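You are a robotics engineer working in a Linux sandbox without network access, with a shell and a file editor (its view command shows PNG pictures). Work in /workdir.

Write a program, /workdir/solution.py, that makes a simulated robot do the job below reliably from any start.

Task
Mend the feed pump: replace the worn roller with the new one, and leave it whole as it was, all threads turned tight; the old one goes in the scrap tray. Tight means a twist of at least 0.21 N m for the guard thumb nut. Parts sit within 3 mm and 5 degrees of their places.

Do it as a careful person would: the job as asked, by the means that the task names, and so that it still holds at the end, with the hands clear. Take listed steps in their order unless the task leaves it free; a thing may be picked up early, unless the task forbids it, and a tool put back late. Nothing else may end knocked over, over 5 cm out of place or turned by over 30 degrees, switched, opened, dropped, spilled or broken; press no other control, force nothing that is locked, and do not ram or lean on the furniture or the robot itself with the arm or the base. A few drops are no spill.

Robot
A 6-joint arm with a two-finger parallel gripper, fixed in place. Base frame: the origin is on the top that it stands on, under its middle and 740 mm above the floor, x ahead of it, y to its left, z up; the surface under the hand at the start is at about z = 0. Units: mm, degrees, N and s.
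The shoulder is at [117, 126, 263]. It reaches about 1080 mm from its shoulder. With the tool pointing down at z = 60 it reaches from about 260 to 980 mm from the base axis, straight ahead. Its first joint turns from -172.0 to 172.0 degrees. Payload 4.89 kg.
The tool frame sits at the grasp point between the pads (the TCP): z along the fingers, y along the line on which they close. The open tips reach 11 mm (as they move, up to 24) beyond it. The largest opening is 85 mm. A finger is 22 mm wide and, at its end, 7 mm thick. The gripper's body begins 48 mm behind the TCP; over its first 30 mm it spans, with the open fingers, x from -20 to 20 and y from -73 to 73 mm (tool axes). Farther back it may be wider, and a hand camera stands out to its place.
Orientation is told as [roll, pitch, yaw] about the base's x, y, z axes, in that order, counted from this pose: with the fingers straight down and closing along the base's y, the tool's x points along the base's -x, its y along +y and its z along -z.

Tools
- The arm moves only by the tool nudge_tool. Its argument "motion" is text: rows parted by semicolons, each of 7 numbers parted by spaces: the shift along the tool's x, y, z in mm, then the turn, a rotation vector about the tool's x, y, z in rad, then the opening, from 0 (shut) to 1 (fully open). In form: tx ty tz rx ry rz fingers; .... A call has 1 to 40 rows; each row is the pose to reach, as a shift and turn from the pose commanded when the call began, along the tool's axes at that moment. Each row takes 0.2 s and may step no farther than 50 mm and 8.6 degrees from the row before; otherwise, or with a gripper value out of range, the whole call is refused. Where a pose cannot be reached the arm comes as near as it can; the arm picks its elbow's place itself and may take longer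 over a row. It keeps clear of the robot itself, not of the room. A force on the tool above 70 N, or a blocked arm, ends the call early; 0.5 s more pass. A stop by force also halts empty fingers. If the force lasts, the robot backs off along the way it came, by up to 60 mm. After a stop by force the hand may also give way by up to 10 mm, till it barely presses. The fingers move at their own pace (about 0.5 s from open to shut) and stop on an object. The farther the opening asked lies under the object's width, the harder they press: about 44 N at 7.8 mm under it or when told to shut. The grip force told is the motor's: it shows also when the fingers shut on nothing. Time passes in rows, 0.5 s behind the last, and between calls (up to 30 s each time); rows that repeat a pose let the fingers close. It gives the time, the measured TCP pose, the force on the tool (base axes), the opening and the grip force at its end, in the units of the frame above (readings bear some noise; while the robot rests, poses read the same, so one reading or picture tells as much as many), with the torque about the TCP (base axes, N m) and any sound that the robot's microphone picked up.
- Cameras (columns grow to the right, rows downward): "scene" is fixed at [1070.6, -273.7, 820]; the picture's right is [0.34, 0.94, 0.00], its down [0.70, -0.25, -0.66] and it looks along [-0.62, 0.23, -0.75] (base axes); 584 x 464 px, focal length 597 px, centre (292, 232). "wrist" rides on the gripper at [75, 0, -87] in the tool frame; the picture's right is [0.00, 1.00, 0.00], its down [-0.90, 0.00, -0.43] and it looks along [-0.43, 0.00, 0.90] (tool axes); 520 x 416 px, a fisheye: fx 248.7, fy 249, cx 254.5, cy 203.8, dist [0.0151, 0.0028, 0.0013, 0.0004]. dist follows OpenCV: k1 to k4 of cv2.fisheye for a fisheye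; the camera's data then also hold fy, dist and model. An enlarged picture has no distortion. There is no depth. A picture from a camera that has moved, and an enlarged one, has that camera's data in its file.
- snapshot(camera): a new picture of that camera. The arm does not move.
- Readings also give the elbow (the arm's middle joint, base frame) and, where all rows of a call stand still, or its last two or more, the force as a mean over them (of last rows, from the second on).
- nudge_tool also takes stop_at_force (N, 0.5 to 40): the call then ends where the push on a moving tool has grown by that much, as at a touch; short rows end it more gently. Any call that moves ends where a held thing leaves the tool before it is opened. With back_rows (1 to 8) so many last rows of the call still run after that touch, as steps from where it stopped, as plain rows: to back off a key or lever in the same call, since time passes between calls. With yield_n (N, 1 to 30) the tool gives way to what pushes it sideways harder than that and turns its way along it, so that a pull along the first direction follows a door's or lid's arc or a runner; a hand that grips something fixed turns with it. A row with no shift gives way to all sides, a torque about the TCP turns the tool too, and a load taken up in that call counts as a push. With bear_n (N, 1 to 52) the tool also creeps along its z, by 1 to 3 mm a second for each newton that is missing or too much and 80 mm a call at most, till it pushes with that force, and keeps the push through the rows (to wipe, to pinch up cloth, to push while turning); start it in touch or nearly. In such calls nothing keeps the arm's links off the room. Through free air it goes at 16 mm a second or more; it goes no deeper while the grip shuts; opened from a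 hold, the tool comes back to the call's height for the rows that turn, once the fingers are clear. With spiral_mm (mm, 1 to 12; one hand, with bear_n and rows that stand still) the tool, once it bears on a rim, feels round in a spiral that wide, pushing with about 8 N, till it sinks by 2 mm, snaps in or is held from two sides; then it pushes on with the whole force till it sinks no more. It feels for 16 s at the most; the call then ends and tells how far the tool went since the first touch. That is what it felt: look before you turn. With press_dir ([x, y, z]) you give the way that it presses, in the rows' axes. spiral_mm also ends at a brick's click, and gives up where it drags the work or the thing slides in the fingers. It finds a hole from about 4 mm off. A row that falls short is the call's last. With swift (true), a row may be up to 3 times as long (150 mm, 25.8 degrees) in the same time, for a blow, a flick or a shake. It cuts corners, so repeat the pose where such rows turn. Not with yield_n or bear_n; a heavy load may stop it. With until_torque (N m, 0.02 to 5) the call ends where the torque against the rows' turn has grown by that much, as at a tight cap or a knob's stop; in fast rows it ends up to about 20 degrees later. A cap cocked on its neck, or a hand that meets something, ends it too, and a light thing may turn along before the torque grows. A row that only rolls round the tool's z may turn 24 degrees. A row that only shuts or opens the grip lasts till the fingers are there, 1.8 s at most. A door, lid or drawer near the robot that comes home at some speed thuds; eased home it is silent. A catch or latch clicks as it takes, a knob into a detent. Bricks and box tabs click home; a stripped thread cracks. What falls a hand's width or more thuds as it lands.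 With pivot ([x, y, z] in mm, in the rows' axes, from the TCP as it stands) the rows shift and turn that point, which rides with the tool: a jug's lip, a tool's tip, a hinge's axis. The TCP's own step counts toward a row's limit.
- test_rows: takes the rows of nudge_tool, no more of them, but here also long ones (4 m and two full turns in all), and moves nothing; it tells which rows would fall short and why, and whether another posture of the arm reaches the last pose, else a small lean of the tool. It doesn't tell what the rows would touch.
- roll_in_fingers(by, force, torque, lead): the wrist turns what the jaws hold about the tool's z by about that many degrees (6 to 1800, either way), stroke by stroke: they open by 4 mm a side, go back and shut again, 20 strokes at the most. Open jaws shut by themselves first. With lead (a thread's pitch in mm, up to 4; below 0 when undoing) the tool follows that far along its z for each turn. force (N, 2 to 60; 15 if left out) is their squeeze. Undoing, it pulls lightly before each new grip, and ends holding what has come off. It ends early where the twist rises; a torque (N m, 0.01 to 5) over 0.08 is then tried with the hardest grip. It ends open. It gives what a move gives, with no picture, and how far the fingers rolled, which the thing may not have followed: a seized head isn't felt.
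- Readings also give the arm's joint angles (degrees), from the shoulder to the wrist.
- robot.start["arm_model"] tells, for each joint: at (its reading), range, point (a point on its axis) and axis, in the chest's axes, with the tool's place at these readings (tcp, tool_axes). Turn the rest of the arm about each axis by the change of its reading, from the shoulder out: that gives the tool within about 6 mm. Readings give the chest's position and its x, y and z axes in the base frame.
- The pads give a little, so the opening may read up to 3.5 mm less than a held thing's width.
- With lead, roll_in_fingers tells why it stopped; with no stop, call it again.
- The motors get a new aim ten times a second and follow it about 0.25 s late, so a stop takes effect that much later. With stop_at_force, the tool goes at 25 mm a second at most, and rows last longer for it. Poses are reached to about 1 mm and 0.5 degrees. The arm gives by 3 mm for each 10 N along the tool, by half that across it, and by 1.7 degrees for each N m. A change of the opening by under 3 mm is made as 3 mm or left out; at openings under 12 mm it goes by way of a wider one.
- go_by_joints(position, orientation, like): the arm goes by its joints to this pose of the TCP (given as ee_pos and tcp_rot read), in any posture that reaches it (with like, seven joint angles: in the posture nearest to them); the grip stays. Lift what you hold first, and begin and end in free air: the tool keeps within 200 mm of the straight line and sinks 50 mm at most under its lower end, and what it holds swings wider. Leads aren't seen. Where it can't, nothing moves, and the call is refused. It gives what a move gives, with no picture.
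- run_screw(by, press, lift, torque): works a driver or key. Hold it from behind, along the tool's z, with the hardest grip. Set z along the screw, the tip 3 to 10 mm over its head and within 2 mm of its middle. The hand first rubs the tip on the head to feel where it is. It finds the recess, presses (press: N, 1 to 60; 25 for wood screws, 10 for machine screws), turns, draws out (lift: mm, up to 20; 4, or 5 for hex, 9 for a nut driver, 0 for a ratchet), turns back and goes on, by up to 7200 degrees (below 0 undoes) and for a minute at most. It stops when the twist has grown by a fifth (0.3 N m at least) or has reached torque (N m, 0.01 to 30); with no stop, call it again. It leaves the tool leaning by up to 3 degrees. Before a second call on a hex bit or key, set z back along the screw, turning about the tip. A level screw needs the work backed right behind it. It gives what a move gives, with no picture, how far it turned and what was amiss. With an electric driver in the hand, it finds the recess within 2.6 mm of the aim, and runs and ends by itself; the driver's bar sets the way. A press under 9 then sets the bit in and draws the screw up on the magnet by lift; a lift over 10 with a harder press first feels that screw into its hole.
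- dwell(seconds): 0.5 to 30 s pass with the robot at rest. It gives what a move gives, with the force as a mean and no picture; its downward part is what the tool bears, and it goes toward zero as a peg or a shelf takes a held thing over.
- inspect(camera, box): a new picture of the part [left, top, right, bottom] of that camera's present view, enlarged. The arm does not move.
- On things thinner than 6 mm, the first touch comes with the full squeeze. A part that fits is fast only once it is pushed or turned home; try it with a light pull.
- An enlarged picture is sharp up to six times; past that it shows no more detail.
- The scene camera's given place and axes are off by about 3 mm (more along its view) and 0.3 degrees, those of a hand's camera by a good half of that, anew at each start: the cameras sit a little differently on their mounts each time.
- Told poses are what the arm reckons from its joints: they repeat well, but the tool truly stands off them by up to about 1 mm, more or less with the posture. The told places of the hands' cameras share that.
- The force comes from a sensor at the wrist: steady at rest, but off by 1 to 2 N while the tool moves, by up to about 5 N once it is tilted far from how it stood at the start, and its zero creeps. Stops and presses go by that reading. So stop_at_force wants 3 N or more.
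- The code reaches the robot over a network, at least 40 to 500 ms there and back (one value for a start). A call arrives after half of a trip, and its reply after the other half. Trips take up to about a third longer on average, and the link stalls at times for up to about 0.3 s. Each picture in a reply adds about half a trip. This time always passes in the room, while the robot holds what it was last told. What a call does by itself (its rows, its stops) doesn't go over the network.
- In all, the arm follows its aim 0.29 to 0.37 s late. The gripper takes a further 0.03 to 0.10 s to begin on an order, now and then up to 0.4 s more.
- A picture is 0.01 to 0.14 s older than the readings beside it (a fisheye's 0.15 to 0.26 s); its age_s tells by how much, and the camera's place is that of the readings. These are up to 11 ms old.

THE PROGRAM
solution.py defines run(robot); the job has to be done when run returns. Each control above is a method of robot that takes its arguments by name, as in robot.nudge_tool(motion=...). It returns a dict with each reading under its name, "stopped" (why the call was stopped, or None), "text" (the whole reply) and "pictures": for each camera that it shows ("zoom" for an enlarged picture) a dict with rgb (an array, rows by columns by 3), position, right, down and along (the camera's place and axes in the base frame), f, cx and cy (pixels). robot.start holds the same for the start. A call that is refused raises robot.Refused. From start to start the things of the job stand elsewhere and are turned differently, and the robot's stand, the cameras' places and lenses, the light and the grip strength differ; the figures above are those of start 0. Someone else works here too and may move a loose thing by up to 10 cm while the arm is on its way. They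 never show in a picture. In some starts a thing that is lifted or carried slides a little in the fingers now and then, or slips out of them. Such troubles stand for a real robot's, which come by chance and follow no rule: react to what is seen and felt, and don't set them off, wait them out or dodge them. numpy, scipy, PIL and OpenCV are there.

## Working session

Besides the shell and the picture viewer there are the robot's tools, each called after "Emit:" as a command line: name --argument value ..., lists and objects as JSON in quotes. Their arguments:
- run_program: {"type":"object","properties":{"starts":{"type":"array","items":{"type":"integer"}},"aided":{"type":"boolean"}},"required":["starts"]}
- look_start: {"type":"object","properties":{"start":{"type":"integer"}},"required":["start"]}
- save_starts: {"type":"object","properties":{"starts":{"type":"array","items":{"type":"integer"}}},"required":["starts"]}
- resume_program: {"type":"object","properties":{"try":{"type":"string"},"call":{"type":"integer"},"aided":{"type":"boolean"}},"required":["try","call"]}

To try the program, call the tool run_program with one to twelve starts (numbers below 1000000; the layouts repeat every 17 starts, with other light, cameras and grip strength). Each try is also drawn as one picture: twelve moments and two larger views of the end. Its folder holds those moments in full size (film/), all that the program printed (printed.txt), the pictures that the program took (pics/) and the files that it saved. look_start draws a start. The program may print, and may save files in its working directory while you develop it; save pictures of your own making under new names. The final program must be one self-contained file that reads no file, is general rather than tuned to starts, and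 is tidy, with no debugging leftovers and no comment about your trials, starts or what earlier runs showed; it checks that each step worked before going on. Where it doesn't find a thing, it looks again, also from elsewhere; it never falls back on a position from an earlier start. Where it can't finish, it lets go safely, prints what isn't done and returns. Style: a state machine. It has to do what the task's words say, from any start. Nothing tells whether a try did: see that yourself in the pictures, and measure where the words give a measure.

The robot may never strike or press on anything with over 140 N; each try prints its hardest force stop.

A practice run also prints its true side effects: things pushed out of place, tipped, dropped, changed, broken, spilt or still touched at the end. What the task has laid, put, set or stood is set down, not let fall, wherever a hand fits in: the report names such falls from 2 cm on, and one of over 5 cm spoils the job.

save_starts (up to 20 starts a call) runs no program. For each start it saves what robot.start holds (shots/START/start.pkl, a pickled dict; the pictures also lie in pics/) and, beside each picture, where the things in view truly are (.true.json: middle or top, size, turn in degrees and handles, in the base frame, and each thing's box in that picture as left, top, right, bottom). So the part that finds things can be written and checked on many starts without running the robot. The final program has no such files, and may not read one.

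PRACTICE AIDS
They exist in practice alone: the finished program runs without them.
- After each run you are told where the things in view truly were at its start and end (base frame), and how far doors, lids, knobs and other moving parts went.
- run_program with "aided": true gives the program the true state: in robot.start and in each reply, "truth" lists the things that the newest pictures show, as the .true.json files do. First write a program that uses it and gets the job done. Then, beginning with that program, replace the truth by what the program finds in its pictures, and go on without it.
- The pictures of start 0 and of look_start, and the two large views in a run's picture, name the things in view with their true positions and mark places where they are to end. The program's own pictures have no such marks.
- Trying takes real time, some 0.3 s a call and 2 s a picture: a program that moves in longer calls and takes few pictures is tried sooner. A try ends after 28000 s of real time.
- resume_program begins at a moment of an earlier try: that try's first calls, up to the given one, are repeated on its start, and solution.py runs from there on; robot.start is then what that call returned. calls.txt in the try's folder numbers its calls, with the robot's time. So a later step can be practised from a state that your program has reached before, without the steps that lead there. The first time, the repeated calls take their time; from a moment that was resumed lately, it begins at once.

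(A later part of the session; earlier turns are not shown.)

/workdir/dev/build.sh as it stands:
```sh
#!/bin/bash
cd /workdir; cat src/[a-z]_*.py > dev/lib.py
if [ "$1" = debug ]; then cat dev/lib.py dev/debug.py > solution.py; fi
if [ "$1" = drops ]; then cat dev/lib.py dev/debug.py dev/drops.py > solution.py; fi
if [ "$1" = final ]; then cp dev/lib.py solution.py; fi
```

```bash
cd /workdir; grep -v "fit#" runs/027_start2050/log.txt | sed -n 14,112p | cut -c1-190
```

```text
    c27 t39 n8  p[355.5, -226.7, 199.8] r[-0.2, 0.0, -128.7] F[-0.3, -0.3, -0.3] Tz 0.01 w85.3 j6 70 
    c29 t42 n7  p[355.5, -226.7, 199.7] r[-0.1, 0.1, 141.3] F[0.3, -0.4, 0.1] Tz 0.01 w85.3 j6 160 
FOUND new roller [ 355.1 -225.9   13. ] tilt 0 yaw 2
STATE unscrew thumb nut 1 c30 cpu 7
    c31 t46 n4  p[296.0, -349.4, 196.5] r[-0.1, -0.3, 123.6] F[-0.1, 0.0, 0.1] Tz 0.00 w42.8 j6 162 
    c33 t49 n4  p[296.1, -350.4, 166.1] r[0.0, -0.3, 123.7] F[0.5, -0.4, 0.7] Tz -0.01 w42.8 j6 162 
    c35 t51 n2  p[296.1, -350.4, 166.2] r[0.0, -0.2, 123.7] F[0.5, -0.1, 0.6] Tz -0.01 w42.8 j6 162 
    c36 t53 n2  p[296.8, -349.6, 166.1] r[0.0, -0.2, 123.7] F[-0.2, -0.8, 0.3] Tz 0.00 w42.8 j6 162 
    c37 t54 n4 {'stop_at_force': 6} p[297.0, -349.3, 147.3] r[0.0, -0.2, 123.7] F[0.1, 0.0, 0.9] Tz -0.01 w42.8 j6 162 
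    c38 t56 n1  p[296.8, -349.4, 147.4] r[0.1, -0.2, 123.6] F[-1.1, -1.6, 0.9] Tz -0.13 w28.1 j6 162 
    c39 t60 n17  p[296.9, -349.4, 148.4] r[0.2, -0.2, 87.7] F[0.1, -0.7, -5.6] Tz -0.04 w28.1 j6 -162 
    c40 t70 n36  p[296.8, -349.8, 148.9] r[-0.1, 0.1, 87.3] F[0.9, -1.3, -6.0] Tz -0.01 w28.8 j6 -162 
    c41 t79 n36  p[296.7, -349.6, 150.1] r[-0.2, 0.0, 87.7] F[0.1, -1.2, -5.6] Tz -0.03 w29.5 j6 -162 
    c42 t88 n36  p[296.8, -349.6, 151.1] r[-0.2, 0.0, 87.3] F[0.1, -0.7, -4.9] Tz -0.03 w29.9 j6 -162 
    c43 t97 n36  p[296.7, -349.9, 152.4] r[-0.2, 0.0, 87.7] F[-0.1, -1.1, -5.7] Tz -0.04 w29.2 j6 -162 
    c44 t106 n36  p[296.8, -349.7, 153.5] r[-0.2, -0.1, 87.5] F[0.0, -0.7, -6.3] Tz -0.05 w28.1 j6 -162 
    c45 t115 n36  p[296.7, -350.1, 156.5] r[0.1, 0.1, 87.6] F[0.2, -0.1, 0.2] Tz -0.02 w28.8 j6 -162 
    c46 t117 n3 {'stop_at_force': 9} p[296.9, -350.2, 171.0] r[0.1, 0.1, 87.6] F[0.5, -0.5, -0.5] Tz -0.02 w28.8 j6 -162 
STATE park thumb nut 1 c46 cpu 8
      truth roller[329, -386, 73]/-36/0 thumb nut[297, -350, 152]/71/0
DROP ('thumb nut 1', True)
    c48 t119 n3  p[296.7, -349.5, 191.9] r[0.1, 0.1, 87.6] F[0.0, -0.2, -0.2] Tz -0.01 w36.4 j6 -162 
    c49 t121 n1  p[296.7, -349.5, 191.8] r[0.1, 0.1, 87.6] F[0.2, -0.3, -0.5] Tz 0.00 w0.0 j6 -162 
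>> the thumb nut 1 has left the fingers
STATE retrieve thumb nut 1 c49 cpu 8
    c50 t123 n2  p[296.7, -349.5, 191.8] r[0.1, 0.1, 87.6] F[0.0, -0.3, -0.4] Tz -0.01 w85.3 j6 -162 
STATE find_again thumb nut 1 c50 cpu 8
      truth thumb nut[297, -350, 135]/64/0
    c52 t127 n14  p[294.5, -303.5, 379.4] r[0.3, -0.1, -49.9] F[0.6, -0.6, 0.1] Tz -0.02 w85.3 j6 -23 
    c58 t133 n3  p[243.1, -336.7, 379.7] r[0.4, -0.1, -49.8] F[0.5, -0.1, 0.4] Tz -0.01 w85.3 j6 -32 
    c64 t140 n6  p[404.6, -481.0, 379.5] r[0.3, 0.0, -49.8] F[-0.1, -0.5, 0.1] Tz 0.01 w85.3 j6 -18 
    c69 t146 n5  p[349.9, -387.9, 249.9] r[0.1, 0.3, -49.2] F[0.8, -0.5, 0.3] Tz 0.01 w85.3 j6 -20 
    c71 t150 n8  p[350.1, -388.1, 200.2] r[0.0, 0.4, -139.1] F[0.4, -0.4, 0.4] Tz 0.00 w85.3 j6 70 
    c73 t153 n7  p[350.1, -388.1, 200.2] r[-0.3, 0.2, 130.8] F[-0.3, 0.0, -0.1] Tz 0.00 w85.3 j6 160 
FOUND thumb nut 1 [ 296.4 -349.3  138.5] tilt 0 yaw -37
STATE unscrew thumb nut 1 c74 cpu 14
    c75 t156 n3  p[296.3, -349.7, 204.4] r[0.0, 0.1, 123.4] F[0.7, -0.9, 0.4] Tz -0.02 w43.6 j6 162 
    c77 t158 n4  p[296.3, -349.1, 174.4] r[-0.1, 0.1, 123.4] F[0.5, 0.1, 0.4] Tz -0.01 w43.6 j6 162 
    c79 t161 n2  p[296.3, -349.0, 174.4] r[-0.1, 0.1, 123.4] F[0.6, -0.2, 0.1] Tz -0.01 w43.6 j6 162 
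    c80 t162 n2  p[297.1, -350.2, 173.4] r[-0.1, 0.1, 123.4] F[-0.2, -0.3, 0.2] Tz 0.01 w43.6 j6 162 
    c81 t164 n4 {'stop_at_force': 6} p[297.2, -349.8, 154.9] r[-0.1, 0.1, 123.4] F[0.1, -0.1, 0.0] Tz 0.00 w43.6 j6 162 
    c82 t166 n1  p[296.9, -349.9, 155.1] r[-0.1, 0.2, 123.4] F[-0.6, -0.5, 0.5] Tz 0.02 w28.8 j6 162 
    c83 t171 n17  p[296.8, -350.0, 157.9] r[0.0, -0.1, 87.8] F[0.4, -0.2, 0.0] Tz 0.00 w27.7 j6 -162 
    c84 t172 n3 {'stop_at_force': 9} p[296.8, -350.0, 172.0] r[0.0, -0.1, 87.7] F[-0.1, 0.1, -0.7] Tz -0.02 w27.7 j6 -162 
STATE park thumb nut 1 c84 cpu 15
      truth thumb nut[297, -350, 151]/66/0
    c86 t176 n10  p[186.0, -317.4, 191.4] r[-0.2, 0.0, 0.0] F[0.8, -0.1, 0.0] Tz 0.00 w27.7 j6 -91 
      truth thumb nut[186, -317, 171]/-22/0
    c88 t179 n4  p[185.8, -317.4, 67.5] r[-0.1, 0.0, 0.1] F[0.3, -0.3, 0.2] Tz 0.00 w27.7 j6 -92 
      truth thumb nut[186, -317, 47]/-22/0
    c90 t181 n2  p[185.9, -317.8, 40.8] r[-0.1, 0.0, 0.1] F[0.1, -0.5, 0.8] Tz -0.01 w27.7 j6 -92 
    c91 t184 n7 {'stop_at_force': 4} p[185.9, -318.2, 28.3] r[0.0, 0.0, 0.1] F[0.5, 0.4, 0.6] Tz -0.02 w27.7 j6 -92 stopped in row 7: FORCE; LINE
    c92 t185 n1  p[186.0, -318.2, 28.2] r[0.0, 0.0, 0.1] F[0.1, 0.1, 0.2] Tz 0.00 w40.7 j6 -92 
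    c93 t187 n2  p[186.0, -317.3, 58.6] r[-0.1, 0.0, 0.1] F[0.3, -0.1, 0.0] Tz -0.01 w40.7 j6 -92 
STATE unscrew thumb nut 2 c93 cpu 16
    c94 t192 n20  p[404.5, -426.0, 196.7] r[-0.2, -0.1, 132.8] F[0.2, -0.2, 0.2] Tz -0.02 w43.9 j6 162 
      truth thumb nut[186, -318, 8]/-22/0
    c96 t195 n4  p[403.4, -425.9, 166.0] r[-0.3, -0.1, 132.8] F[-0.1, 0.1, 0.4] Tz -0.02 w43.9 j6 162 
    c98 t197 n2  p[403.5, -425.9, 166.1] r[-0.3, -0.1, 132.8] F[-0.2, 0.0, 0.4] Tz -0.01 w43.9 j6 162 
    c99 t199 n4 {'stop_at_force': 6} p[403.5, -426.4, 147.4] r[-0.2, 0.0, 132.8] F[0.4, -0.2, 0.6] Tz 0.01 w43.9 j6 162 
    c100 t200 n1  p[403.7, -426.2, 147.4] r[-0.4, -0.1, 132.8] F[1.2, 0.3, 1.3] Tz 0.01 w29.2 j6 162 
    c101 t205 n17  p[404.3, -426.1, 148.5] r[0.0, -0.1, 96.9] F[5.2, -2.3, -4.6] Tz -0.06 w29.2 j6 -162 
    c102 t214 n36  p[404.2, -425.9, 149.5] r[0.0, -0.1, 97.0] F[3.9, -2.9, -4.7] Tz -0.04 w27.7 j6 -162 
    c103 t223 n36  p[404.3, -427.0, 150.5] r[0.2, 0.1, 97.0] F[5.4, -5.7, -4.8] Tz -0.06 w28.1 j6 -162 
    c104 t232 n36  p[404.0, -425.7, 151.8] r[-0.3, -0.1, 97.0] F[3.8, 0.7, -3.5] Tz -0.03 w29.2 j6 -162 
    c105 t241 n36  p[403.9, -425.9, 152.5] r[-0.4, -0.1, 97.0] F[4.8, -2.1, -4.8] Tz -0.01 w29.9 j6 -162 
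    c106 t250 n36  p[403.8, -425.6, 153.2] r[-0.2, -0.3, 96.8] F[2.5, 1.7, -2.7] Tz -0.04 w29.5 j6 -162 
    c107 t260 n36  p[403.6, -425.9, 156.7] r[-0.2, -0.1, 96.6] F[0.3, -0.3, -0.2] Tz -0.01 w28.8 j6 -162 
    c108 t261 n3 {'stop_at_force': 9} p[403.9, -425.8, 171.1] r[-0.2, -0.1, 96.6] F[0.4, -0.5, -0.6] Tz -0.03 w28.8 j6 -162 
STATE park thumb nut 2 c108 cpu 16
      truth thumb nut[404, -426, 152]/67/0
DROP ('thumb nut 2', True)
    c110 t264 n3  p[400.8, -452.6, 191.9] r[-0.2, -0.2, 89.4] F[0.6, -0.2, 0.5] Tz -0.03 w36.4 j6 -156 
    c111 t265 n1  p[400.9, -452.6, 191.9] r[-0.2, -0.2, 89.3] F[0.5, 0.0, 0.5] Tz -0.03 w0.0 j6 -156 
>> the thumb nut 2 has left the fingers
STATE retrieve thumb nut 2 c111 cpu 17
    c112 t267 n2  p[400.9, -452.6, 191.8] r[-0.2, -0.2, 89.3] F[0.3, 0.1, 0.3] Tz -0.03 w85.0 j6 -156 
STATE find_again thumb nut 2 c112 cpu 17
      truth thumb nut[404, -426, 135]/65/0
    c114 t272 n14  p[396.2, -401.8, 379.7] r[-0.1, -0.3, -48.6] F[-0.3, -0.4, 0.2] Tz 0.01 w85.0 j6 -16 
    c120 t279 n4  p[303.0, -377.9, 379.8] r[-0.1, -0.3, -48.5] F[0.6, 0.2, 0.2] Tz 0.00 w85.0 j6 -26 
    c126 t286 n8  p[507.6, -581.9, 379.6] r[-0.1, -0.1, -48.5] F[-0.5, 0.1, -0.2] Tz -0.03 w85.0 j6 -14 
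    c131 t292 n7  p[349.5, -387.7, 249.9] r[0.1, -0.2, -49.0] F[0.3, 0.1, 0.3] Tz 0.00 w85.0 j6 -20 
    c133 t296 n8  p[349.5, -388.0, 199.9] r[-0.1, -0.1, -139.3] F[-0.1, -0.3, 0.8] Tz 0.00 w85.0 j6 70 
    c135 t299 n7  p[349.4, -388.1, 199.8] r[0.1, -0.1, 130.8] F[0.3, -0.2, 0.5] Tz -0.01 w85.0 j6 160 
FOUND thumb nut 2 [ 403.7 -426.   137.7] tilt 0 yaw -35
STATE unscrew thumb nut 2 c136 cpu 23
    c137 t301 n3  p[404.0, -426.7, 204.2] r[0.1, -0.2, 132.9] F[-0.2, 0.0, 0.0] Tz -0.01 w42.8 j6 162 
    c139 t304 n4  p[403.5, -426.2, 173.3] r[0.1, -0.2, 132.9] F[0.7, 0.3, 0.4] Tz 0.00 w42.8 j6 162 
    c141 t306 n2  p[403.5, -426.2, 173.5] r[0.1, -0.1, 132.9] F[0.5, 0.2, 0.3] Tz 0.00 w42.8 j6 162 
    c142 t308 n4 {'stop_at_force': 6} p[403.7, -426.3, 153.7] r[0.1, -0.2, 132.9] F[0.8, -0.1, 0.9] Tz 0.02 w42.8 j6 162 
    c143 t310 n1  p[404.0, -426.1, 153.9] r[0.0, -0.1, 132.9] F[1.8, 1.1, 1.3] Tz 0.04 w27.7 j6 162 
    c144 t314 n17  p[407.0, -427.7, 156.8] r[-0.4, 0.7, 96.8] F[12.4, -7.2, -4.4] Tz -0.10 w28.8 j6 -162 
    c145 t316 n3 {'stop_at_force': 9} p[403.4, -426.6, 171.0] r[0.2, 0.1, 96.7] F[0.1, 0.2, 0.2] Tz -0.01 w28.8 j6 -162 
STATE park thumb nut 2 c145 cpu 23
      truth or spider[354, -379, 97]/-33/0 rn roller[361, -402, 73]/-33/0 roller[330, -383, 73]/-33/0 roller[363, -366, 73]/-33/0 thumb nut[402, -418, 154]/81/0 tor guard[351, -384, 125]/-33
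    c147 t319 n8  p[389.5, -558.7, 191.9] r[0.2, 0.0, 59.8] F[0.4, -0.3, 0.2] Tz 0.01 w28.8 j6 -131 
      truth thumb nut[394, -551, 174]/45/0
    c149 t322 n4  p[389.8, -558.2, 66.8] r[0.2, 0.0, 59.9] F[0.6, 0.2, -0.1] Tz 0.01 w28.4 j6 -131 
```

```bash
cd /workdir; dev/build.sh final; python3 dev/lint.py; awk 'length>120' solution.py; python3 -c "import solution"; cp solution.py keep/v020.py; rm -rf keep/src020; cp -r src keep/src020; md5sum solution.py; wc -l solution.py; grep -n "debug\|_log\|open(" solution.py; cat src/e_arm.py
```

```text
f3ad89221d0d7d5adb7af0036a30f8e6  solution.py
1876 solution.py
# ---------------------------------------------------------------- the arm

class Dropped(Trouble):
    """The held part has left the fingers."""


WRIST_LIMIT = 162.0
UPPER_ARM, FOREARM = 425.0, 392.0
ROWS_PER_CALL = 40


class Arm:
    """Moves the tool along rows of absolute poses and takes the pictures."""

    def __init__(self, robot):
        self.robot, self.reading = robot, robot.start
        self.aim = self.tool
        self.opening = min(self.width, FULL_OPENING)
        self.mount = np.zeros(6)
        picture = robot.start["pictures"]["wrist"]
        self.socket = apply(np.linalg.inv(self.tool), picture["position"])
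        self.lens = View(picture, robot.start, self.socket)
        model = robot.start["arm_model"]
        self.shoulder = np.add(robot.start["chest position"], model["point"][0])
        self.foot = self.shoulder[:2]
        self.elbow_room = 130.0  # how far the elbow may go behind the first joint, where a wall can stand
        self.sidestep = float(np.dot(model["axis"][1], np.subtract(model["tcp"], model["point"][0])))
        self.wrist_zero = self.wrist - self.swing(self.tool) + yaw_of(self.tool)

    @property
    def tool(self):
        return tool_pose(self.reading)

    @property
    def wrist(self):
        return self.reading["joint angles"][-1]

    @property
    def twist(self):
        return self.reading["ft_torque"][2]

    @property
    def width(self):
        return self.reading["gripper_width"]

    # ---- what a pose, or each of several, asks of the arm

    def swing(self, m):
        """The angle of the first joint."""
        out = m[..., :2, 3] - 240 * m[..., :2, 2] - self.foot
        aside = np.clip(self.sidestep / np.linalg.norm(out, axis=-1), -1, 1)
        return np.degrees(np.arctan2(out[..., 1], out[..., 0]) - np.arcsin(aside))

    def wrist_at(self, m):
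        """The angle of the last joint."""
        return wrap(self.swing(m) - np.degrees(np.arctan2(-m[..., 0, 1], m[..., 1, 1])) + self.wrist_zero)

    def wrist_joints(self, m):
        """The middles of the wrist's housings, from the tool to the forearm, and the way that the arm points."""
        angle = np.radians(self.swing(m))
        across = np.stack([-np.sin(angle), np.cos(angle), 0 * angle], axis=-1)
        link = np.cross(across, m[..., :3, 2])
        second = m[..., :3, 3] - 242 * m[..., :3, 2]
        first = second + 100 * link / np.linalg.norm(link, axis=-1, keepdims=True)
        return np.stack([second, first, first - 127 * across], axis=-2), np.cross(across, UP)

    def wrist_room(self, room, m):
        """The room beside the housings of the wrist's joints."""
        return room.beside(self.wrist_joints(m)[0] - 55 * UP) - 50

    def unfolding(self, m):
        """The shift away from the base that it takes to keep the elbow from going too far back."""
        joints, ahead = self.wrist_joints(m)
        wrist = joints[..., 1, :] - self.shoulder
        under_elbow = math.sqrt(UPPER_ARM ** 2 - self.elbow_room ** 2) - wrist[..., 2]
        least = np.sqrt(np.maximum(FOREARM ** 2 - under_elbow ** 2, 0)) - self.elbow_room
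        return ahead * np.maximum(least - (wrist * ahead).sum(axis=-1), 0)[..., None]

    def strain(self, m):
        """A cost that grows as the arm folds up tightly or has to turn its wrist far."""
        out = np.linalg.norm(m[..., :2, 3] - 200 * m[..., :2, 2] - self.foot, axis=-1)
        wrist = self.wrist_at(m)
        return (np.maximum(305 - 0.4 * np.maximum(m[..., 2, 3] - 30, 0) - out, 0) * 4 + np.maximum(out - 800, 0) / 2
                + np.linalg.norm(self.unfolding(m), axis=-1) * 2
                + np.abs(wrist - self.wrist) / 50 + np.maximum(np.abs(wrist) - WRIST_LIMIT, 0) * 10)

    def with_wrist(self, m, angle):
        """The same place, with the last joint at this angle."""
        return pose(m[:3, 3], turn("z", self.wrist_at(m) - angle) @ m[:3, :3])

    # ---- ways

    def spin(self, a, b):
        """The turn about the vertical from one pose to another, the way that the last joint can go."""
        short = wrap(yaw_of(b) - yaw_of(a))
        return short + 360 * round((self.wrist_at(a) - self.wrist_at(b) - short) / 360)

    def leg(self, a, b, step=48.0, spin=None, roll=23.0):
        """Poses along the straight way from a to b."""
        spin = self.spin(a, b) if spin is None else spin
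        way = b[:3, 3] - a[:3, 3]
        lean = Rotation.from_matrix(a[:3, :3].T @ turn("z", -spin) @ b[:3, :3]).as_rotvec()
        leaning = math.degrees(np.linalg.norm(lean))
        rolls_only = leaning < 0.01 and np.linalg.norm(way[:2]) < 0.01 and abs(way[2]) < 2 and tilt_of(a) > 179.99
        count = max(1, math.ceil(np.linalg.norm(way) / step),
                    math.ceil(abs(spin) / roll if rolls_only else (abs(spin) + leaning) / 8.4))
        return [pose(a[:3, 3] + way * t, turn("z", spin * t) @ a[:3, :3] @ Rotation.from_rotvec(lean * t).as_matrix())
                for t in np.arange(1, count + 1) / count]

    def route(self, target, height):
        """Poses that go up to a height, across and down to the target, as near the base as the elbow allows."""
        poses = [self.aim]
        if poses[-1][2, 3] < height - 1:
            poses += self.leg(poses[-1], at_height(poses[-1], height), spin=0)
            poses += poses[-1:]
        over = at_height(target, max(height, target[2, 3]))
        spin = self.spin(poses[-1], over)
        on_the_way = 8.0 * max(1, math.ceil(np.linalg.norm(over[:3, 3] - poses[-1][:3, 3]) / 48))
        if abs(spin) > on_the_way + 20 and tilt_of(poses[-1]) > 178:
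            level = pointing_down(poses[-1][:3, 3], yaw_of(poses[-1]))
            first = math.copysign(abs(spin) - on_the_way, spin)
            if abs(self.wrist_at(level) - first) < WRIST_LIMIT:
                poses += self.leg(poses[-1], level, spin=0)
                poses += self.leg(level, pointing_down(level[:3, 3], yaw_of(level) + first), spin=first)
        poses += self.leg(poses[-1], over)
        if target[2, 3] < over[2, 3] - 1:
            poses += poses[-1:] + self.leg(over, target, spin=0)
        way = [self.aim]
        for m in poses[1:]:
            way += self.leg(way[-1], shifted(m, self.unfolding(m)), 49, wrap(yaw_of(m) - yaw_of(way[-1])))
        return way[1:]

    def motion(self, rows):
        """Rows of (pose, opening) as the text that the robot takes."""
        lines, last = [], np.zeros(3)
        for m, opening in rows:
            move = np.linalg.inv(self.aim) @ m
            vector = Rotation.from_matrix(move[:3, :3]).as_rotvec()
            if np.linalg.norm(vector - last) > math.pi:
                vector *= 1 - 2 * math.pi / np.linalg.norm(vector)
            last = vector
            lines.append(" ".join("%.5f" % v for v in (*move[:3, 3], *vector, opening / FULL_OPENING)))
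        return "; ".join(lines)

    def reaches(self, poses):
        """Tell, without moving, whether the arm can go through these poses."""
        rows = [(m, self.opening) for m in poses[::-math.ceil(len(poses) / ROWS_PER_CALL)][::-1]]
        return "fall short" not in self.robot.test_rows(motion=self.motion(rows))["text"]

    # ---- moving

    def follow(self, rows, **options):
        """Run rows of (pose, opening); tell why they were stopped, if they were."""
        for first in range(0, len(rows), ROWS_PER_CALL):
            batch = rows[first:first + ROWS_PER_CALL]
            self.reading = self.robot.nudge_tool(motion=self.motion(batch), **options)
            stopped = self.reading["stopped"] or ("out of reach" if "out of reach" in self.reading["text"] else None)
            if stopped:
                self._stopped_on(batch, stopped)
                return stopped
            self.aim, self.opening = batch[-1]
        return None

    def _stopped_on(self, batch, reason):
        """Work out the pose that is commanded after a stop."""
        way = batch[-1][0][:3, 3] - self.aim[:3, 3]
        if "on the row's line" in reason and np.linalg.norm(way) > 0.1:
            way /= np.linalg.norm(way)
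            self.aim = shifted(self.aim, way * np.dot(self.tool[:3, 3] - self.aim[:3, 3], way))
        else:
            self.aim = self.tool
        self.opening = min(batch[::-1], key=lambda row: np.abs(row[0] - self.aim).sum())[1]

    def check_grip(self, stopped=None):
        if self.opening == 0 and stopped and "as much as was asked" not in stopped:
            self.grip(0)
        if self.opening == 0 and self.width < 4:
            raise Dropped("the fingers are empty")

    def through(self, poses, opening=None):
        """Move through free air; it is trouble if the arm does not get there."""
        opening = self.opening if opening is None else opening
        stopped = self.follow([(m, opening) for m in poses + poses[-1:]])
        self.check_grip(stopped)
        if stopped and "upper arm" in stopped:
            self.elbow_room = max(self.elbow_room - 50, 30)
        if stopped:
            raise Trouble("the arm did not get there (%s)" % stopped)
        if np.linalg.norm(self.reading["contact_force"]) < 3:
            self._reckon_aim()

    def _reckon_aim(self):
        """A free tool stands at the commanded pose, within the joints' play: keep the aim that near."""
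        tool, play = self.tool, np.radians([0.35, 0.35, 0.25])
        twist = np.clip(Rotation.from_matrix(self.aim[:3, :3] @ tool[:3, :3].T).as_rotvec(), -play, play)
        self.aim = pose(tool[:3, 3] + np.clip((self.aim - tool)[:3, 3], -0.8, 0.8),
                        Rotation.from_rotvec(twist).as_matrix() @ tool[:3, :3])

    def move(self, target, opening=None):
        self.through(self.leg(self.aim, target), opening)

    def rise(self, height, opening=None):
        self.through(self.route(at_height(self.aim, max(self.aim[2, 3], height)), height), opening)

    def settle(self, target):
        """Go to a pose close by, and take out most of what the joints' play leaves of the error."""
        self.move(target)
        for _ in range(2):
            error = (target - self.tool)[:3, 3] * (1, 1, 0)
            if np.linalg.norm(error) > 0.8:
                self.move(pose(self.aim[:3, 3] + 0.7 * error, target[:3, :3]))

    def feel(self, shift, force, step=5.0):
        """Go straight on till the push has grown by this force; tell whether it did."""
        rows = [(m, self.opening) for m in self.leg(self.aim, shifted(self.aim, shift), step, spin=0)]
        stopped = self.follow(rows, stop_at_force=force)
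        self.check_grip(stopped)
        return bool(stopped)

    def grip(self, opening):
        self.follow([(self.aim, opening)])
        self.opening = opening

    # ---- pictures

    def snapshot(self):
        reply = self.robot.snapshot(camera="wrist")
        return View(reply["pictures"]["wrist"], self.reading, self.socket, self.mount)

    def close_up(self, points, margin):
        """An enlarged picture of these points from the hand camera."""
        lens = self.lens
        points = apply(lens.tool @ np.linalg.inv(self.tool), points)
        pixels = lens.project(points)
        low, high = pixels.min(axis=0), pixels.max(axis=0)
        scale = lens.pixels_per_mm(points.mean(axis=0))
        half = np.clip((high - low).max() / 2 + margin * scale, max(45, 50 * scale), 150)
        middle = np.clip((low + high) / 2, half, (lens.width - half, lens.height - half))
        reply = self.robot.inspect(camera="wrist", box=[int(v) for v in (*(middle - half), *(middle + half))])
        return View(reply["pictures"]["zoom"], self.reading, self.socket, self.mount)
```

Emit:
run_program --starts '[2043,2045,2049,2051,2052,3060]'

```text
start 2043: the program ran to its end; ended at 551 s after 281 calls; force stops 0; side effects: none; picture: runs/028_start2043/film.png
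truly, at the start (base frame, mm): feed pump drive middle [410.0, -203.0, 69.0], turned -4.0 degrees; roller middle [411.0, -182.0, 73.0], turned -4.0 degrees; roller middle [391.0, -212.0, 73.0], turned -4.0 degrees; roller middle [548.0, -118.0, 13.0], turned 121.0 degrees; rotor spider middle [410.0, -197.0, 97.0], turned -4.0 degrees; rotor guard middle [410.0, -203.0, 125.0], turned -4.0 degrees; guard thumb nut middle [344.0, -198.0, 128.0], turned -4.0 degrees; guard thumb nut middle [476.0, -207.0, 128.0], turned -4.0 degrees; worn roller middle [427.0, -214.0, 73.0], turned -4.0 degrees; scrap tray inside top [754.0, -127.0, 4.0], turned -18.0 degrees
truly, at the end (base frame, mm): feed pump drive middle [410.0, -202.0, 69.0], turned -4.0 degrees; roller middle [411.0, -181.0, 73.0], turned -4.0 degrees; roller middle [391.0, -212.0, 73.0], turned -4.0 degrees; roller middle [427.0, -214.0, 73.0], turned 76.0 degrees; rotor spider middle [410.0, -197.0, 97.0], turned -4.0 degrees; rotor guard middle [410.0, -203.0, 124.0], turned -4.0 degrees; guard thumb nut middle [344.0, -198.0, 128.0], turned 158.0 degrees; guard thumb nut middle [476.0, -207.0, 128.0], turned -6.0 degrees; worn roller middle [754.0, -128.0, 17.0], turned 18.0 degrees; scrap tray inside top [754.0, -127.0, 4.0], turned -18.0 degrees; scrap tray middle [754.0, -127.0, 15.0], turned -18.0 degrees; feed pump leaflet middle [565.0, 177.0, 133.0], turned 21.0 degrees
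the thumb nut 1 is tight: 0.45 N m
the thumb nut 2 is not where it was
the thumb nut 2 is tight: 0.40 N m
The pump is mended.

start 2045: the program ran to its end; ended at 564 s after 275 calls; force stops 0; side effects: none; picture: runs/028_start2045/film.png
truly, at the start (base frame, mm): feed pump drive middle [520.0, -151.0, 69.0], turned -48.0 degrees; roller middle [535.0, -137.0, 73.0], turned -48.0 degrees; roller middle [500.0, -144.0, 73.0], turned -48.0 degrees; roller middle [324.0, -273.0, 13.0], turned 86.0 degrees; rotor spider middle [524.0, -147.0, 97.0], turned -48.0 degrees; rotor guard middle [520.0, -151.0, 125.0], turned -48.0 degrees; guard thumb nut middle [475.0, -102.0, 128.0], turned -48.0 degrees; guard thumb nut middle [564.0, -200.0, 128.0], turned -48.0 degrees; worn roller middle [524.0, -171.0, 73.0], turned -48.0 degrees; scrap tray inside top [773.0, -50.0, 4.0], turned 19.0 degrees; feed pump leaflet middle [571.0, 193.0, 133.0], turned 4.0 degrees
truly, at the end (base frame, mm): feed pump drive middle [520.0, -151.0, 69.0], turned -48.0 degrees; roller middle [535.0, -137.0, 73.0], turned -48.0 degrees; roller middle [500.0, -144.0, 73.0], turned -48.0 degrees; roller middle [524.0, -172.0, 73.0], turned 114.0 degrees; rotor spider middle [523.0, -147.0, 97.0], turned -48.0 degrees; rotor guard middle [519.0, -151.0, 124.0], turned -48.0 degrees; guard thumb nut middle [475.0, -102.0, 128.0], turned 47.0 degrees; guard thumb nut middle [564.0, -200.0, 128.0], turned -78.0 degrees; worn roller middle [773.0, -50.0, 17.0], turned -27.0 degrees; scrap tray inside top [773.0, -50.0, 4.0], turned 19.0 degrees; scrap tray middle [773.0, -50.0, 15.0], turned 19.0 degrees; feed pump leaflet middle [571.0, 193.0, 133.0], turned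 4.0 degrees
the thumb nut 1 is tight: 0.44 N m
the thumb nut 2 is tight: 0.50 N m
The pump is mended.

start 2049: the program ran to its end; ended at 589 s after 278 calls; force stops 0; side effects: none; picture: runs/028_start2049/film.png
truly, at the start (base frame, mm): feed pump drive middle [484.0, -169.0, 69.0], turned 7.0 degrees; roller middle [481.0, -148.0, 73.0], turned 7.0 degrees; roller middle [467.0, -181.0, 73.0], turned 7.0 degrees; roller middle [270.0, -231.0, 13.0], turned -55.0 degrees; rotor spider middle [483.0, -163.0, 97.0], turned 7.0 degrees; rotor guard middle [484.0, -169.0, 125.0], turned 7.0 degrees; guard thumb nut middle [419.0, -177.0, 128.0], turned 7.0 degrees; guard thumb nut middle [550.0, -160.0, 128.0], turned 7.0 degrees; worn roller middle [503.0, -177.0, 73.0], turned 7.0 degrees; scrap tray inside top [729.0, -180.0, 4.0], turned -39.0 degrees; scrap tray middle [729.0, -180.0, 15.0], turned -39.0 degrees
truly, at the end (base frame, mm): feed pump drive middle [484.0, -168.0, 69.0], turned 7.0 degrees; roller middle [481.0, -147.0, 73.0], turned 7.0 degrees; roller middle [467.0, -181.0, 73.0], turned 7.0 degrees; roller middle [504.0, -176.0, 73.0], turned -17.0 degrees; rotor spider middle [484.0, -163.0, 97.0], turned 7.0 degrees; rotor guard middle [485.0, -168.0, 124.0], turned 7.0 degrees; guard thumb nut middle [419.0, -176.0, 128.0], turned 107.0 degrees; guard thumb nut middle [550.0, -160.0, 128.0], turned -93.0 degrees; worn roller middle [728.0, -180.0, 17.0], turned 14.0 degrees; scrap tray inside top [729.0, -180.0, 4.0], turned -39.0 degrees; scrap tray middle [729.0, -180.0, 15.0], turned -39.0 degrees; feed pump leaflet middle [469.0, 112.0, 133.0], turned 18.0 degrees
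the thumb nut 1 is tight: 0.49 N m
the thumb nut 2 is tight: 0.48 N m
The pump is mended.

start 2051: the program ran to its end; ended at 599 s after 298 calls; force stops 0; side effects: none; picture: runs/028_start2051/film.png
truly, at the start (base frame, mm): feed pump drive middle [547.0, -63.0, 69.0], turned -50.0 degrees; roller middle [527.0, -56.0, 73.0], turned -50.0 degrees; roller middle [318.0, -130.0, 13.0], turned 69.0 degrees; rotor spider middle [551.0, -60.0, 97.0], turned -50.0 degrees; rotor guard middle [547.0, -63.0, 125.0], turned -50.0 degrees; guard thumb nut middle [505.0, -13.0, 128.0], turned -50.0 degrees; guard thumb nut middle [590.0, -114.0, 128.0], turned -50.0 degrees; worn roller middle [551.0, -84.0, 73.0], turned -50.0 degrees; scrap tray inside top [781.0, -23.0, 4.0], turned -27.0 degrees; scrap tray middle [781.0, -23.0, 15.0], turned -27.0 degrees
truly, at the end (base frame, mm): feed pump drive middle [547.0, -64.0, 69.0], turned -50.0 degrees; roller middle [563.0, -50.0, 73.0], turned -50.0 degrees; roller middle [527.0, -57.0, 73.0], turned -50.0 degrees; roller middle [550.0, -85.0, 73.0], turned 157.0 degrees; rotor spider middle [550.0, -61.0, 97.0], turned -51.0 degrees; rotor guard middle [546.0, -64.0, 124.0], turned -50.0 degrees; guard thumb nut middle [504.0, -13.0, 128.0], turned 30.0 degrees; guard thumb nut middle [589.0, -114.0, 128.0], turned -82.0 degrees; worn roller middle [780.0, -24.0, 17.0], turned -46.0 degrees; scrap tray inside top [781.0, -23.0, 4.0], turned -27.0 degrees; scrap tray middle [781.0, -23.0, 15.0], turned -27.0 degrees; feed pump leaflet middle [582.0, 255.0, 133.0], turned 15.0 degrees
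the thumb nut 1 is tight: 0.51 N m
the thumb nut 2 is tight: 0.49 N m
The pump is mended.

start 2052: the program ran to its end; ended at 591 s after 308 calls; force stops 0; side effects: none; picture: runs/028_start2052/film.png
truly, at the start (base frame, mm): feed pump drive middle [605.0, -157.0, 69.0], turned -24.0 degrees; roller middle [613.0, -138.0, 73.0], turned -24.0 degrees; roller middle [584.0, -159.0, 73.0], turned -24.0 degrees; roller middle [455.0, -158.0, 13.0], turned 104.0 degrees; rotor spider middle [607.0, -152.0, 97.0], turned -24.0 degrees; rotor guard middle [605.0, -157.0, 125.0], turned -24.0 degrees; guard thumb nut middle [545.0, -129.0, 128.0], turned -24.0 degrees; guard thumb nut middle [665.0, -184.0, 128.0], turned -24.0 degrees; worn roller middle [617.0, -174.0, 73.0], turned -24.0 degrees; scrap tray inside top [858.0, -171.0, 4.0], turned -1.0 degrees; feed pump leaflet middle [586.0, 125.0, 133.0], turned 18.0 degrees
truly, at the end (base frame, mm): feed pump drive middle [604.0, -157.0, 69.0], turned -25.0 degrees; roller middle [613.0, -138.0, 73.0], turned -25.0 degrees; roller middle [584.0, -159.0, 73.0], turned -25.0 degrees; roller middle [617.0, -174.0, 73.0], turned 60.0 degrees; rotor spider middle [606.0, -152.0, 97.0], turned -25.0 degrees; rotor guard middle [605.0, -158.0, 124.0], turned -25.0 degrees; guard thumb nut middle [545.0, -129.0, 128.0], turned 97.0 degrees; guard thumb nut middle [664.0, -184.0, 128.0], turned -41.0 degrees; worn roller middle [858.0, -171.0, 17.0], turned -17.0 degrees; scrap tray inside top [858.0, -171.0, 4.0], turned -1.0 degrees; scrap tray middle [858.0, -171.0, 15.0], turned -1.0 degrees; feed pump leaflet middle [586.0, 125.0, 133.0], turned 18.0 degrees
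the thumb nut 1 is tight: 0.41 N m
the thumb nut 2 is tight: 0.47 N m
The pump is mended.

start 3060: the program ran to its end; ended at 558 s after 317 calls; force stops 0; side effects: none; picture: runs/028_start3060/film.png
truly, at the start (base frame, mm): feed pump drive middle [472.0, -46.0, 69.0], turned 53.0 degrees; roller middle [455.0, -33.0, 73.0], turned 53.0 degrees; roller middle [469.0, -66.0, 73.0], turned 53.0 degrees; roller middle [219.0, -200.0, 13.0], turned 17.0 degrees; rotor spider middle [467.0, -42.0, 97.0], turned 53.0 degrees; rotor guard middle [472.0, -46.0, 125.0], turned 53.0 degrees; guard thumb nut middle [432.0, -98.0, 128.0], turned 53.0 degrees; guard thumb nut middle [512.0, 7.0, 128.0], turned 53.0 degrees; worn roller middle [491.0, -38.0, 73.0], turned 53.0 degrees; scrap tray inside top [721.0, 2.0, 4.0], turned -151.0 degrees; feed pump leaflet middle [558.0, 235.0, 133.0], turned 13.0 degrees
truly, at the end (base frame, mm): feed pump drive middle [471.0, -45.0, 69.0], turned 52.0 degrees; roller middle [455.0, -33.0, 73.0], turned 53.0 degrees; roller middle [469.0, -66.0, 73.0], turned 52.0 degrees; roller middle [491.0, -37.0, 73.0], turned 53.0 degrees; rotor spider middle [467.0, -42.0, 97.0], turned 52.0 degrees; rotor guard middle [471.0, -45.0, 124.0], turned 53.0 degrees; guard thumb nut middle [431.0, -98.0, 128.0], turned -122.0 degrees; guard thumb nut middle [511.0, 7.0, 128.0], turned -101.0 degrees; worn roller middle [722.0, 1.0, 17.0], turned 58.0 degrees; scrap tray inside top [721.0, 2.0, 4.0], turned -151.0 degrees; scrap tray middle [721.0, 2.0, 15.0], turned -151.0 degrees; feed pump leaflet middle [558.0, 235.0, 133.0], turned 13.0 degrees
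the thumb nut 1 is tight: 0.46 N m
the thumb nut 2 is not where it was
the thumb nut 2 is tight: 0.50 N m
The pump is mended.
```

Emit:
run_program --starts '[3061,3062,3064,3066,3068,3070]'

```text
start 3061: the program ran to its end; ended at 485 s after 266 calls; force stops 0; side effects: none; picture: runs/029_start3061/film.png
truly, at the start (base frame, mm): feed pump drive middle [499.0, -278.0, 69.0], turned -7.0 degrees; roller middle [501.0, -257.0, 73.0], turned -7.0 degrees; roller middle [479.0, -286.0, 73.0], turned -7.0 degrees; roller middle [387.0, -438.0, 13.0], turned 141.0 degrees; rotor spider middle [499.0, -272.0, 97.0], turned -7.0 degrees; rotor guard middle [499.0, -278.0, 125.0], turned -7.0 degrees; guard thumb nut middle [433.0, -269.0, 128.0], turned -7.0 degrees; guard thumb nut middle [564.0, -286.0, 128.0], turned -7.0 degrees; worn roller middle [516.0, -290.0, 73.0], turned -7.0 degrees; scrap tray inside top [652.0, -436.0, 4.0], turned -21.0 degrees; scrap tray middle [652.0, -436.0, 15.0], turned -21.0 degrees
truly, at the end (base frame, mm): feed pump drive middle [499.0, -277.0, 69.0], turned -7.0 degrees; roller middle [501.0, -257.0, 73.0], turned -7.0 degrees; roller middle [479.0, -286.0, 73.0], turned -7.0 degrees; roller middle [515.0, -290.0, 73.0], turned 164.0 degrees; rotor spider middle [499.0, -272.0, 97.0], turned -8.0 degrees; rotor guard middle [499.0, -278.0, 124.0], turned -7.0 degrees; guard thumb nut middle [433.0, -269.0, 128.0], turned 72.0 degrees; guard thumb nut middle [564.0, -286.0, 128.0], turned 99.0 degrees; worn roller middle [652.0, -437.0, 17.0], turned -10.0 degrees; scrap tray inside top [652.0, -436.0, 4.0], turned -21.0 degrees; scrap tray middle [652.0, -436.0, 15.0], turned -21.0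 degrees; feed pump leaflet middle [653.0, -35.0, 133.0], turned -43.0 degrees
the thumb nut 1 is tight: 0.45 N m
the thumb nut 2 is tight: 0.57 N m
The pump is mended.

start 3062: the program ran to its end; ended at 569 s after 315 calls; force stops 0; side effects: none; picture: runs/029_start3062/film.png
truly, at the start (base frame, mm): feed pump drive middle [570.0, -153.0, 69.0], turned 50.0 degrees; roller middle [554.0, -139.0, 73.0], turned 50.0 degrees; roller middle [567.0, -173.0, 73.0], turned 50.0 degrees; roller middle [326.0, -37.0, 13.0], turned 36.0 degrees; rotor spider middle [566.0, -149.0, 97.0], turned 50.0 degrees; rotor guard middle [570.0, -153.0, 125.0], turned 50.0 degrees; guard thumb nut middle [528.0, -203.0, 128.0], turned 50.0 degrees; guard thumb nut middle [612.0, -102.0, 128.0], turned 50.0 degrees; worn roller middle [590.0, -145.0, 73.0], turned 50.0 degrees; feed pump leaflet middle [512.0, 127.0, 133.0], turned 4.0 degrees
truly, at the end (base frame, mm): feed pump drive middle [570.0, -152.0, 69.0], turned 50.0 degrees; roller middle [554.0, -139.0, 73.0], turned 50.0 degrees; roller middle [566.0, -173.0, 73.0], turned 50.0 degrees; roller middle [589.0, -145.0, 73.0], turned 141.0 degrees; rotor spider middle [566.0, -149.0, 97.0], turned 50.0 degrees; rotor guard middle [570.0, -153.0, 124.0], turned 50.0 degrees; guard thumb nut middle [528.0, -203.0, 128.0], turned 162.0 degrees; guard thumb nut middle [612.0, -102.0, 128.0], turned 11.0 degrees; worn roller middle [794.0, -206.0, 17.0], turned 48.0 degrees; scrap tray inside top [793.0, -205.0, 4.0], turned -7.0 degrees; scrap tray middle [793.0, -205.0, 15.0], turned -7.0 degrees
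the new roller is not where it was
the thumb nut 1 is tight: 0.44 N m
the thumb nut 2 is tight: 0.41 N m
The pump is mended.

start 3064: the program ran to its end; ended at 596 s after 339 calls; force stops 0; side effects: none; picture: runs/029_start3064/film.png
truly, at the start (base frame, mm): feed pump drive middle [472.0, -157.0, 69.0], turned 8.0 degrees; roller middle [469.0, -136.0, 73.0], turned 8.0 degrees; roller middle [456.0, -170.0, 73.0], turned 8.0 degrees; roller middle [273.0, -120.0, 13.0], turned -9.0 degrees; rotor spider middle [471.0, -152.0, 97.0], turned 8.0 degrees; rotor guard middle [472.0, -157.0, 125.0], turned 8.0 degrees; guard thumb nut middle [407.0, -166.0, 128.0], turned 8.0 degrees; guard thumb nut middle [538.0, -149.0, 128.0], turned 8.0 degrees; worn roller middle [492.0, -165.0, 73.0], turned 8.0 degrees; scrap tray inside top [735.0, -202.0, 4.0], turned -32.0 degrees; feed pump leaflet middle [667.0, 117.0, 133.0], turned -14.0 degrees; scrap tray middle [735.0, -202.0, 15.0], turned -32.0 degrees
truly, at the end (base frame, mm): feed pump drive middle [472.0, -157.0, 69.0], turned 8.0 degrees; roller middle [469.0, -136.0, 73.0], turned 8.0 degrees; roller middle [455.0, -170.0, 73.0], turned 8.0 degrees; roller middle [492.0, -165.0, 73.0], turned 0.0 degrees; rotor spider middle [471.0, -152.0, 97.0], turned 9.0 degrees; rotor guard middle [473.0, -158.0, 124.0], turned 7.0 degrees; guard thumb nut middle [407.0, -166.0, 128.0], turned 127.0 degrees; guard thumb nut middle [537.0, -148.0, 128.0], turned 31.0 degrees; worn roller middle [735.0, -204.0, 17.0], turned 6.0 degrees; scrap tray inside top [735.0, -202.0, 4.0], turned -32.0 degrees; scrap tray middle [735.0, -202.0, 15.0], turned -32.0 degrees; feed pump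 leaflet middle [667.0, 117.0, 133.0], turned -14.0 degrees
the thumb nut 1 is tight: 0.55 N m
the thumb nut 2 is tight: 0.47 N m
The pump is mended.

start 3066: the program ran to its end; ended at 588 s after 287 calls; force stops 0; side effects: none; picture: runs/029_start3066/film.png
truly, at the start (base frame, mm): feed pump drive middle [508.0, -342.0, 69.0], turned -31.0 degrees; roller middle [519.0, -324.0, 73.0], turned -31.0 degrees; roller middle [487.0, -342.0, 73.0], turned -31.0 degrees; roller middle [347.0, -367.0, 13.0], turned 90.0 degrees; rotor spider middle [511.0, -338.0, 97.0], turned -31.0 degrees; rotor guard middle [508.0, -342.0, 125.0], turned -31.0 degrees; guard thumb nut middle [452.0, -308.0, 128.0], turned -31.0 degrees; guard thumb nut middle [565.0, -377.0, 128.0], turned -31.0 degrees; worn roller middle [519.0, -361.0, 73.0], turned -31.0 degrees; scrap tray inside top [650.0, -536.0, 4.0], turned -75.0 degrees
truly, at the end (base frame, mm): feed pump drive middle [508.0, -342.0, 69.0], turned -31.0 degrees; roller middle [519.0, -324.0, 73.0], turned -31.0 degrees; roller middle [487.0, -342.0, 73.0], turned -31.0 degrees; roller middle [518.0, -360.0, 73.0], turned 28.0 degrees; rotor spider middle [511.0, -338.0, 97.0], turned -32.0 degrees; rotor guard middle [508.0, -342.0, 124.0], turned -31.0 degrees; guard thumb nut middle [452.0, -308.0, 128.0], turned -106.0 degrees; guard thumb nut middle [565.0, -377.0, 128.0], turned 20.0 degrees; worn roller middle [649.0, -536.0, 17.0], turned -37.0 degrees; scrap tray inside top [650.0, -536.0, 4.0], turned -75.0 degrees; scrap tray middle [650.0, -536.0, 15.0], turned -75.0 degrees; feed pump leaflet middle [730.0, -177.0, 133.0], turned -60.0 degrees
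the thumb nut 1 is not where it was
the thumb nut 1 is tight: 0.43 N m
the thumb nut 2 is tight: 0.43 N m
The pump is mended.

start 3068: the program ran to its end; ended at 688 s after 351 calls; force stops 1, the hardest at 70 N; side effects: none; picture: runs/029_start3068/film.png
truly, at the start (base frame, mm): feed pump drive middle [608.0, -243.0, 69.0], turned -3.0 degrees; roller middle [609.0, -222.0, 73.0], turned -3.0 degrees; roller middle [589.0, -252.0, 73.0], turned -3.0 degrees; roller middle [247.0, -315.0, 13.0], turned -167.0 degrees; rotor spider middle [608.0, -238.0, 97.0], turned -3.0 degrees; rotor guard middle [608.0, -243.0, 125.0], turned -3.0 degrees; guard thumb nut middle [542.0, -239.0, 128.0], turned -3.0 degrees; guard thumb nut middle [674.0, -247.0, 128.0], turned -3.0 degrees; worn roller middle [625.0, -255.0, 73.0], turned -3.0 degrees; scrap tray inside top [877.0, -256.0, 4.0], turned -35.0 degrees
truly, at the end (base frame, mm): feed pump drive middle [608.0, -243.0, 69.0], turned -3.0 degrees; roller middle [609.0, -222.0, 73.0], turned -3.0 degrees; roller middle [589.0, -252.0, 73.0], turned -3.0 degrees; roller middle [626.0, -255.0, 73.0], turned -125.0 degrees; rotor spider middle [608.0, -238.0, 97.0], turned -3.0 degrees; rotor guard middle [608.0, -244.0, 124.0], turned -4.0 degrees; guard thumb nut middle [542.0, -239.0, 128.0], turned 129.0 degrees; guard thumb nut middle [674.0, -247.0, 128.0], turned 65.0 degrees; worn roller middle [878.0, -256.0, 17.0], turned 0.0 degrees; scrap tray inside top [877.0, -256.0, 4.0], turned -35.0 degrees; scrap tray middle [877.0, -256.0, 15.0], turned -35.0 degrees; feed pump leaflet middle [641.0, 81.0, 133.0], turned -21.0 degrees
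the spider is not where it was
the fingers met something on the way to the spider
the fingers met something on the way to the spider
the fingers met something on the way to the spider
the arm did not get there (stopped in row 7: the force on the tool passed its limit at 70 N (the readings are from after the stop); the commanded pose is now the measured one)
the thumb nut 1 is tight: 0.43 N m
the thumb nut 2 is tight: 0.47 N m
The pump is mended.

start 3070: the program ran to its end; ended at 579 s after 289 calls; force stops 0; side effects: none; picture: runs/029_start3070/film.png
truly, at the start (base frame, mm): feed pump drive middle [350.0, -388.0, 69.0], turned -36.0 degrees; roller middle [363.0, -371.0, 73.0], turned -36.0 degrees; roller middle [330.0, -386.0, 73.0], turned -36.0 degrees; roller middle [356.0, -226.0, 13.0], turned -95.0 degrees; rotor spider middle [353.0, -384.0, 97.0], turned -36.0 degrees; rotor guard middle [350.0, -388.0, 125.0], turned -36.0 degrees; guard thumb nut middle [297.0, -350.0, 128.0], turned -36.0 degrees; guard thumb nut middle [404.0, -426.0, 128.0], turned -36.0 degrees; worn roller middle [359.0, -407.0, 73.0], turned -36.0 degrees; scrap tray inside top [511.0, -533.0, 4.0], turned -78.0 degrees
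truly, at the end (base frame, mm): feed pump drive middle [350.0, -388.0, 69.0], turned -36.0 degrees; roller middle [362.0, -371.0, 73.0], turned -36.0 degrees; roller middle [329.0, -386.0, 73.0], turned -36.0 degrees; roller middle [359.0, -407.0, 73.0], turned 171.0 degrees; rotor spider middle [353.0, -384.0, 97.0], turned -36.0 degrees; rotor guard middle [350.0, -388.0, 124.0], turned -36.0 degrees; guard thumb nut middle [297.0, -349.0, 128.0], turned 135.0 degrees; guard thumb nut middle [404.0, -426.0, 128.0], turned -12.0 degrees; worn roller middle [510.0, -534.0, 17.0], turned -34.0 degrees; scrap tray inside top [511.0, -533.0, 4.0], turned -78.0 degrees; scrap tray middle [511.0, -533.0, 15.0], turned -78.0 degrees
the thumb nut 1 is tight: 0.54 N m
the thumb nut 2 is tight: 0.42 N m
The pump is mended.
```

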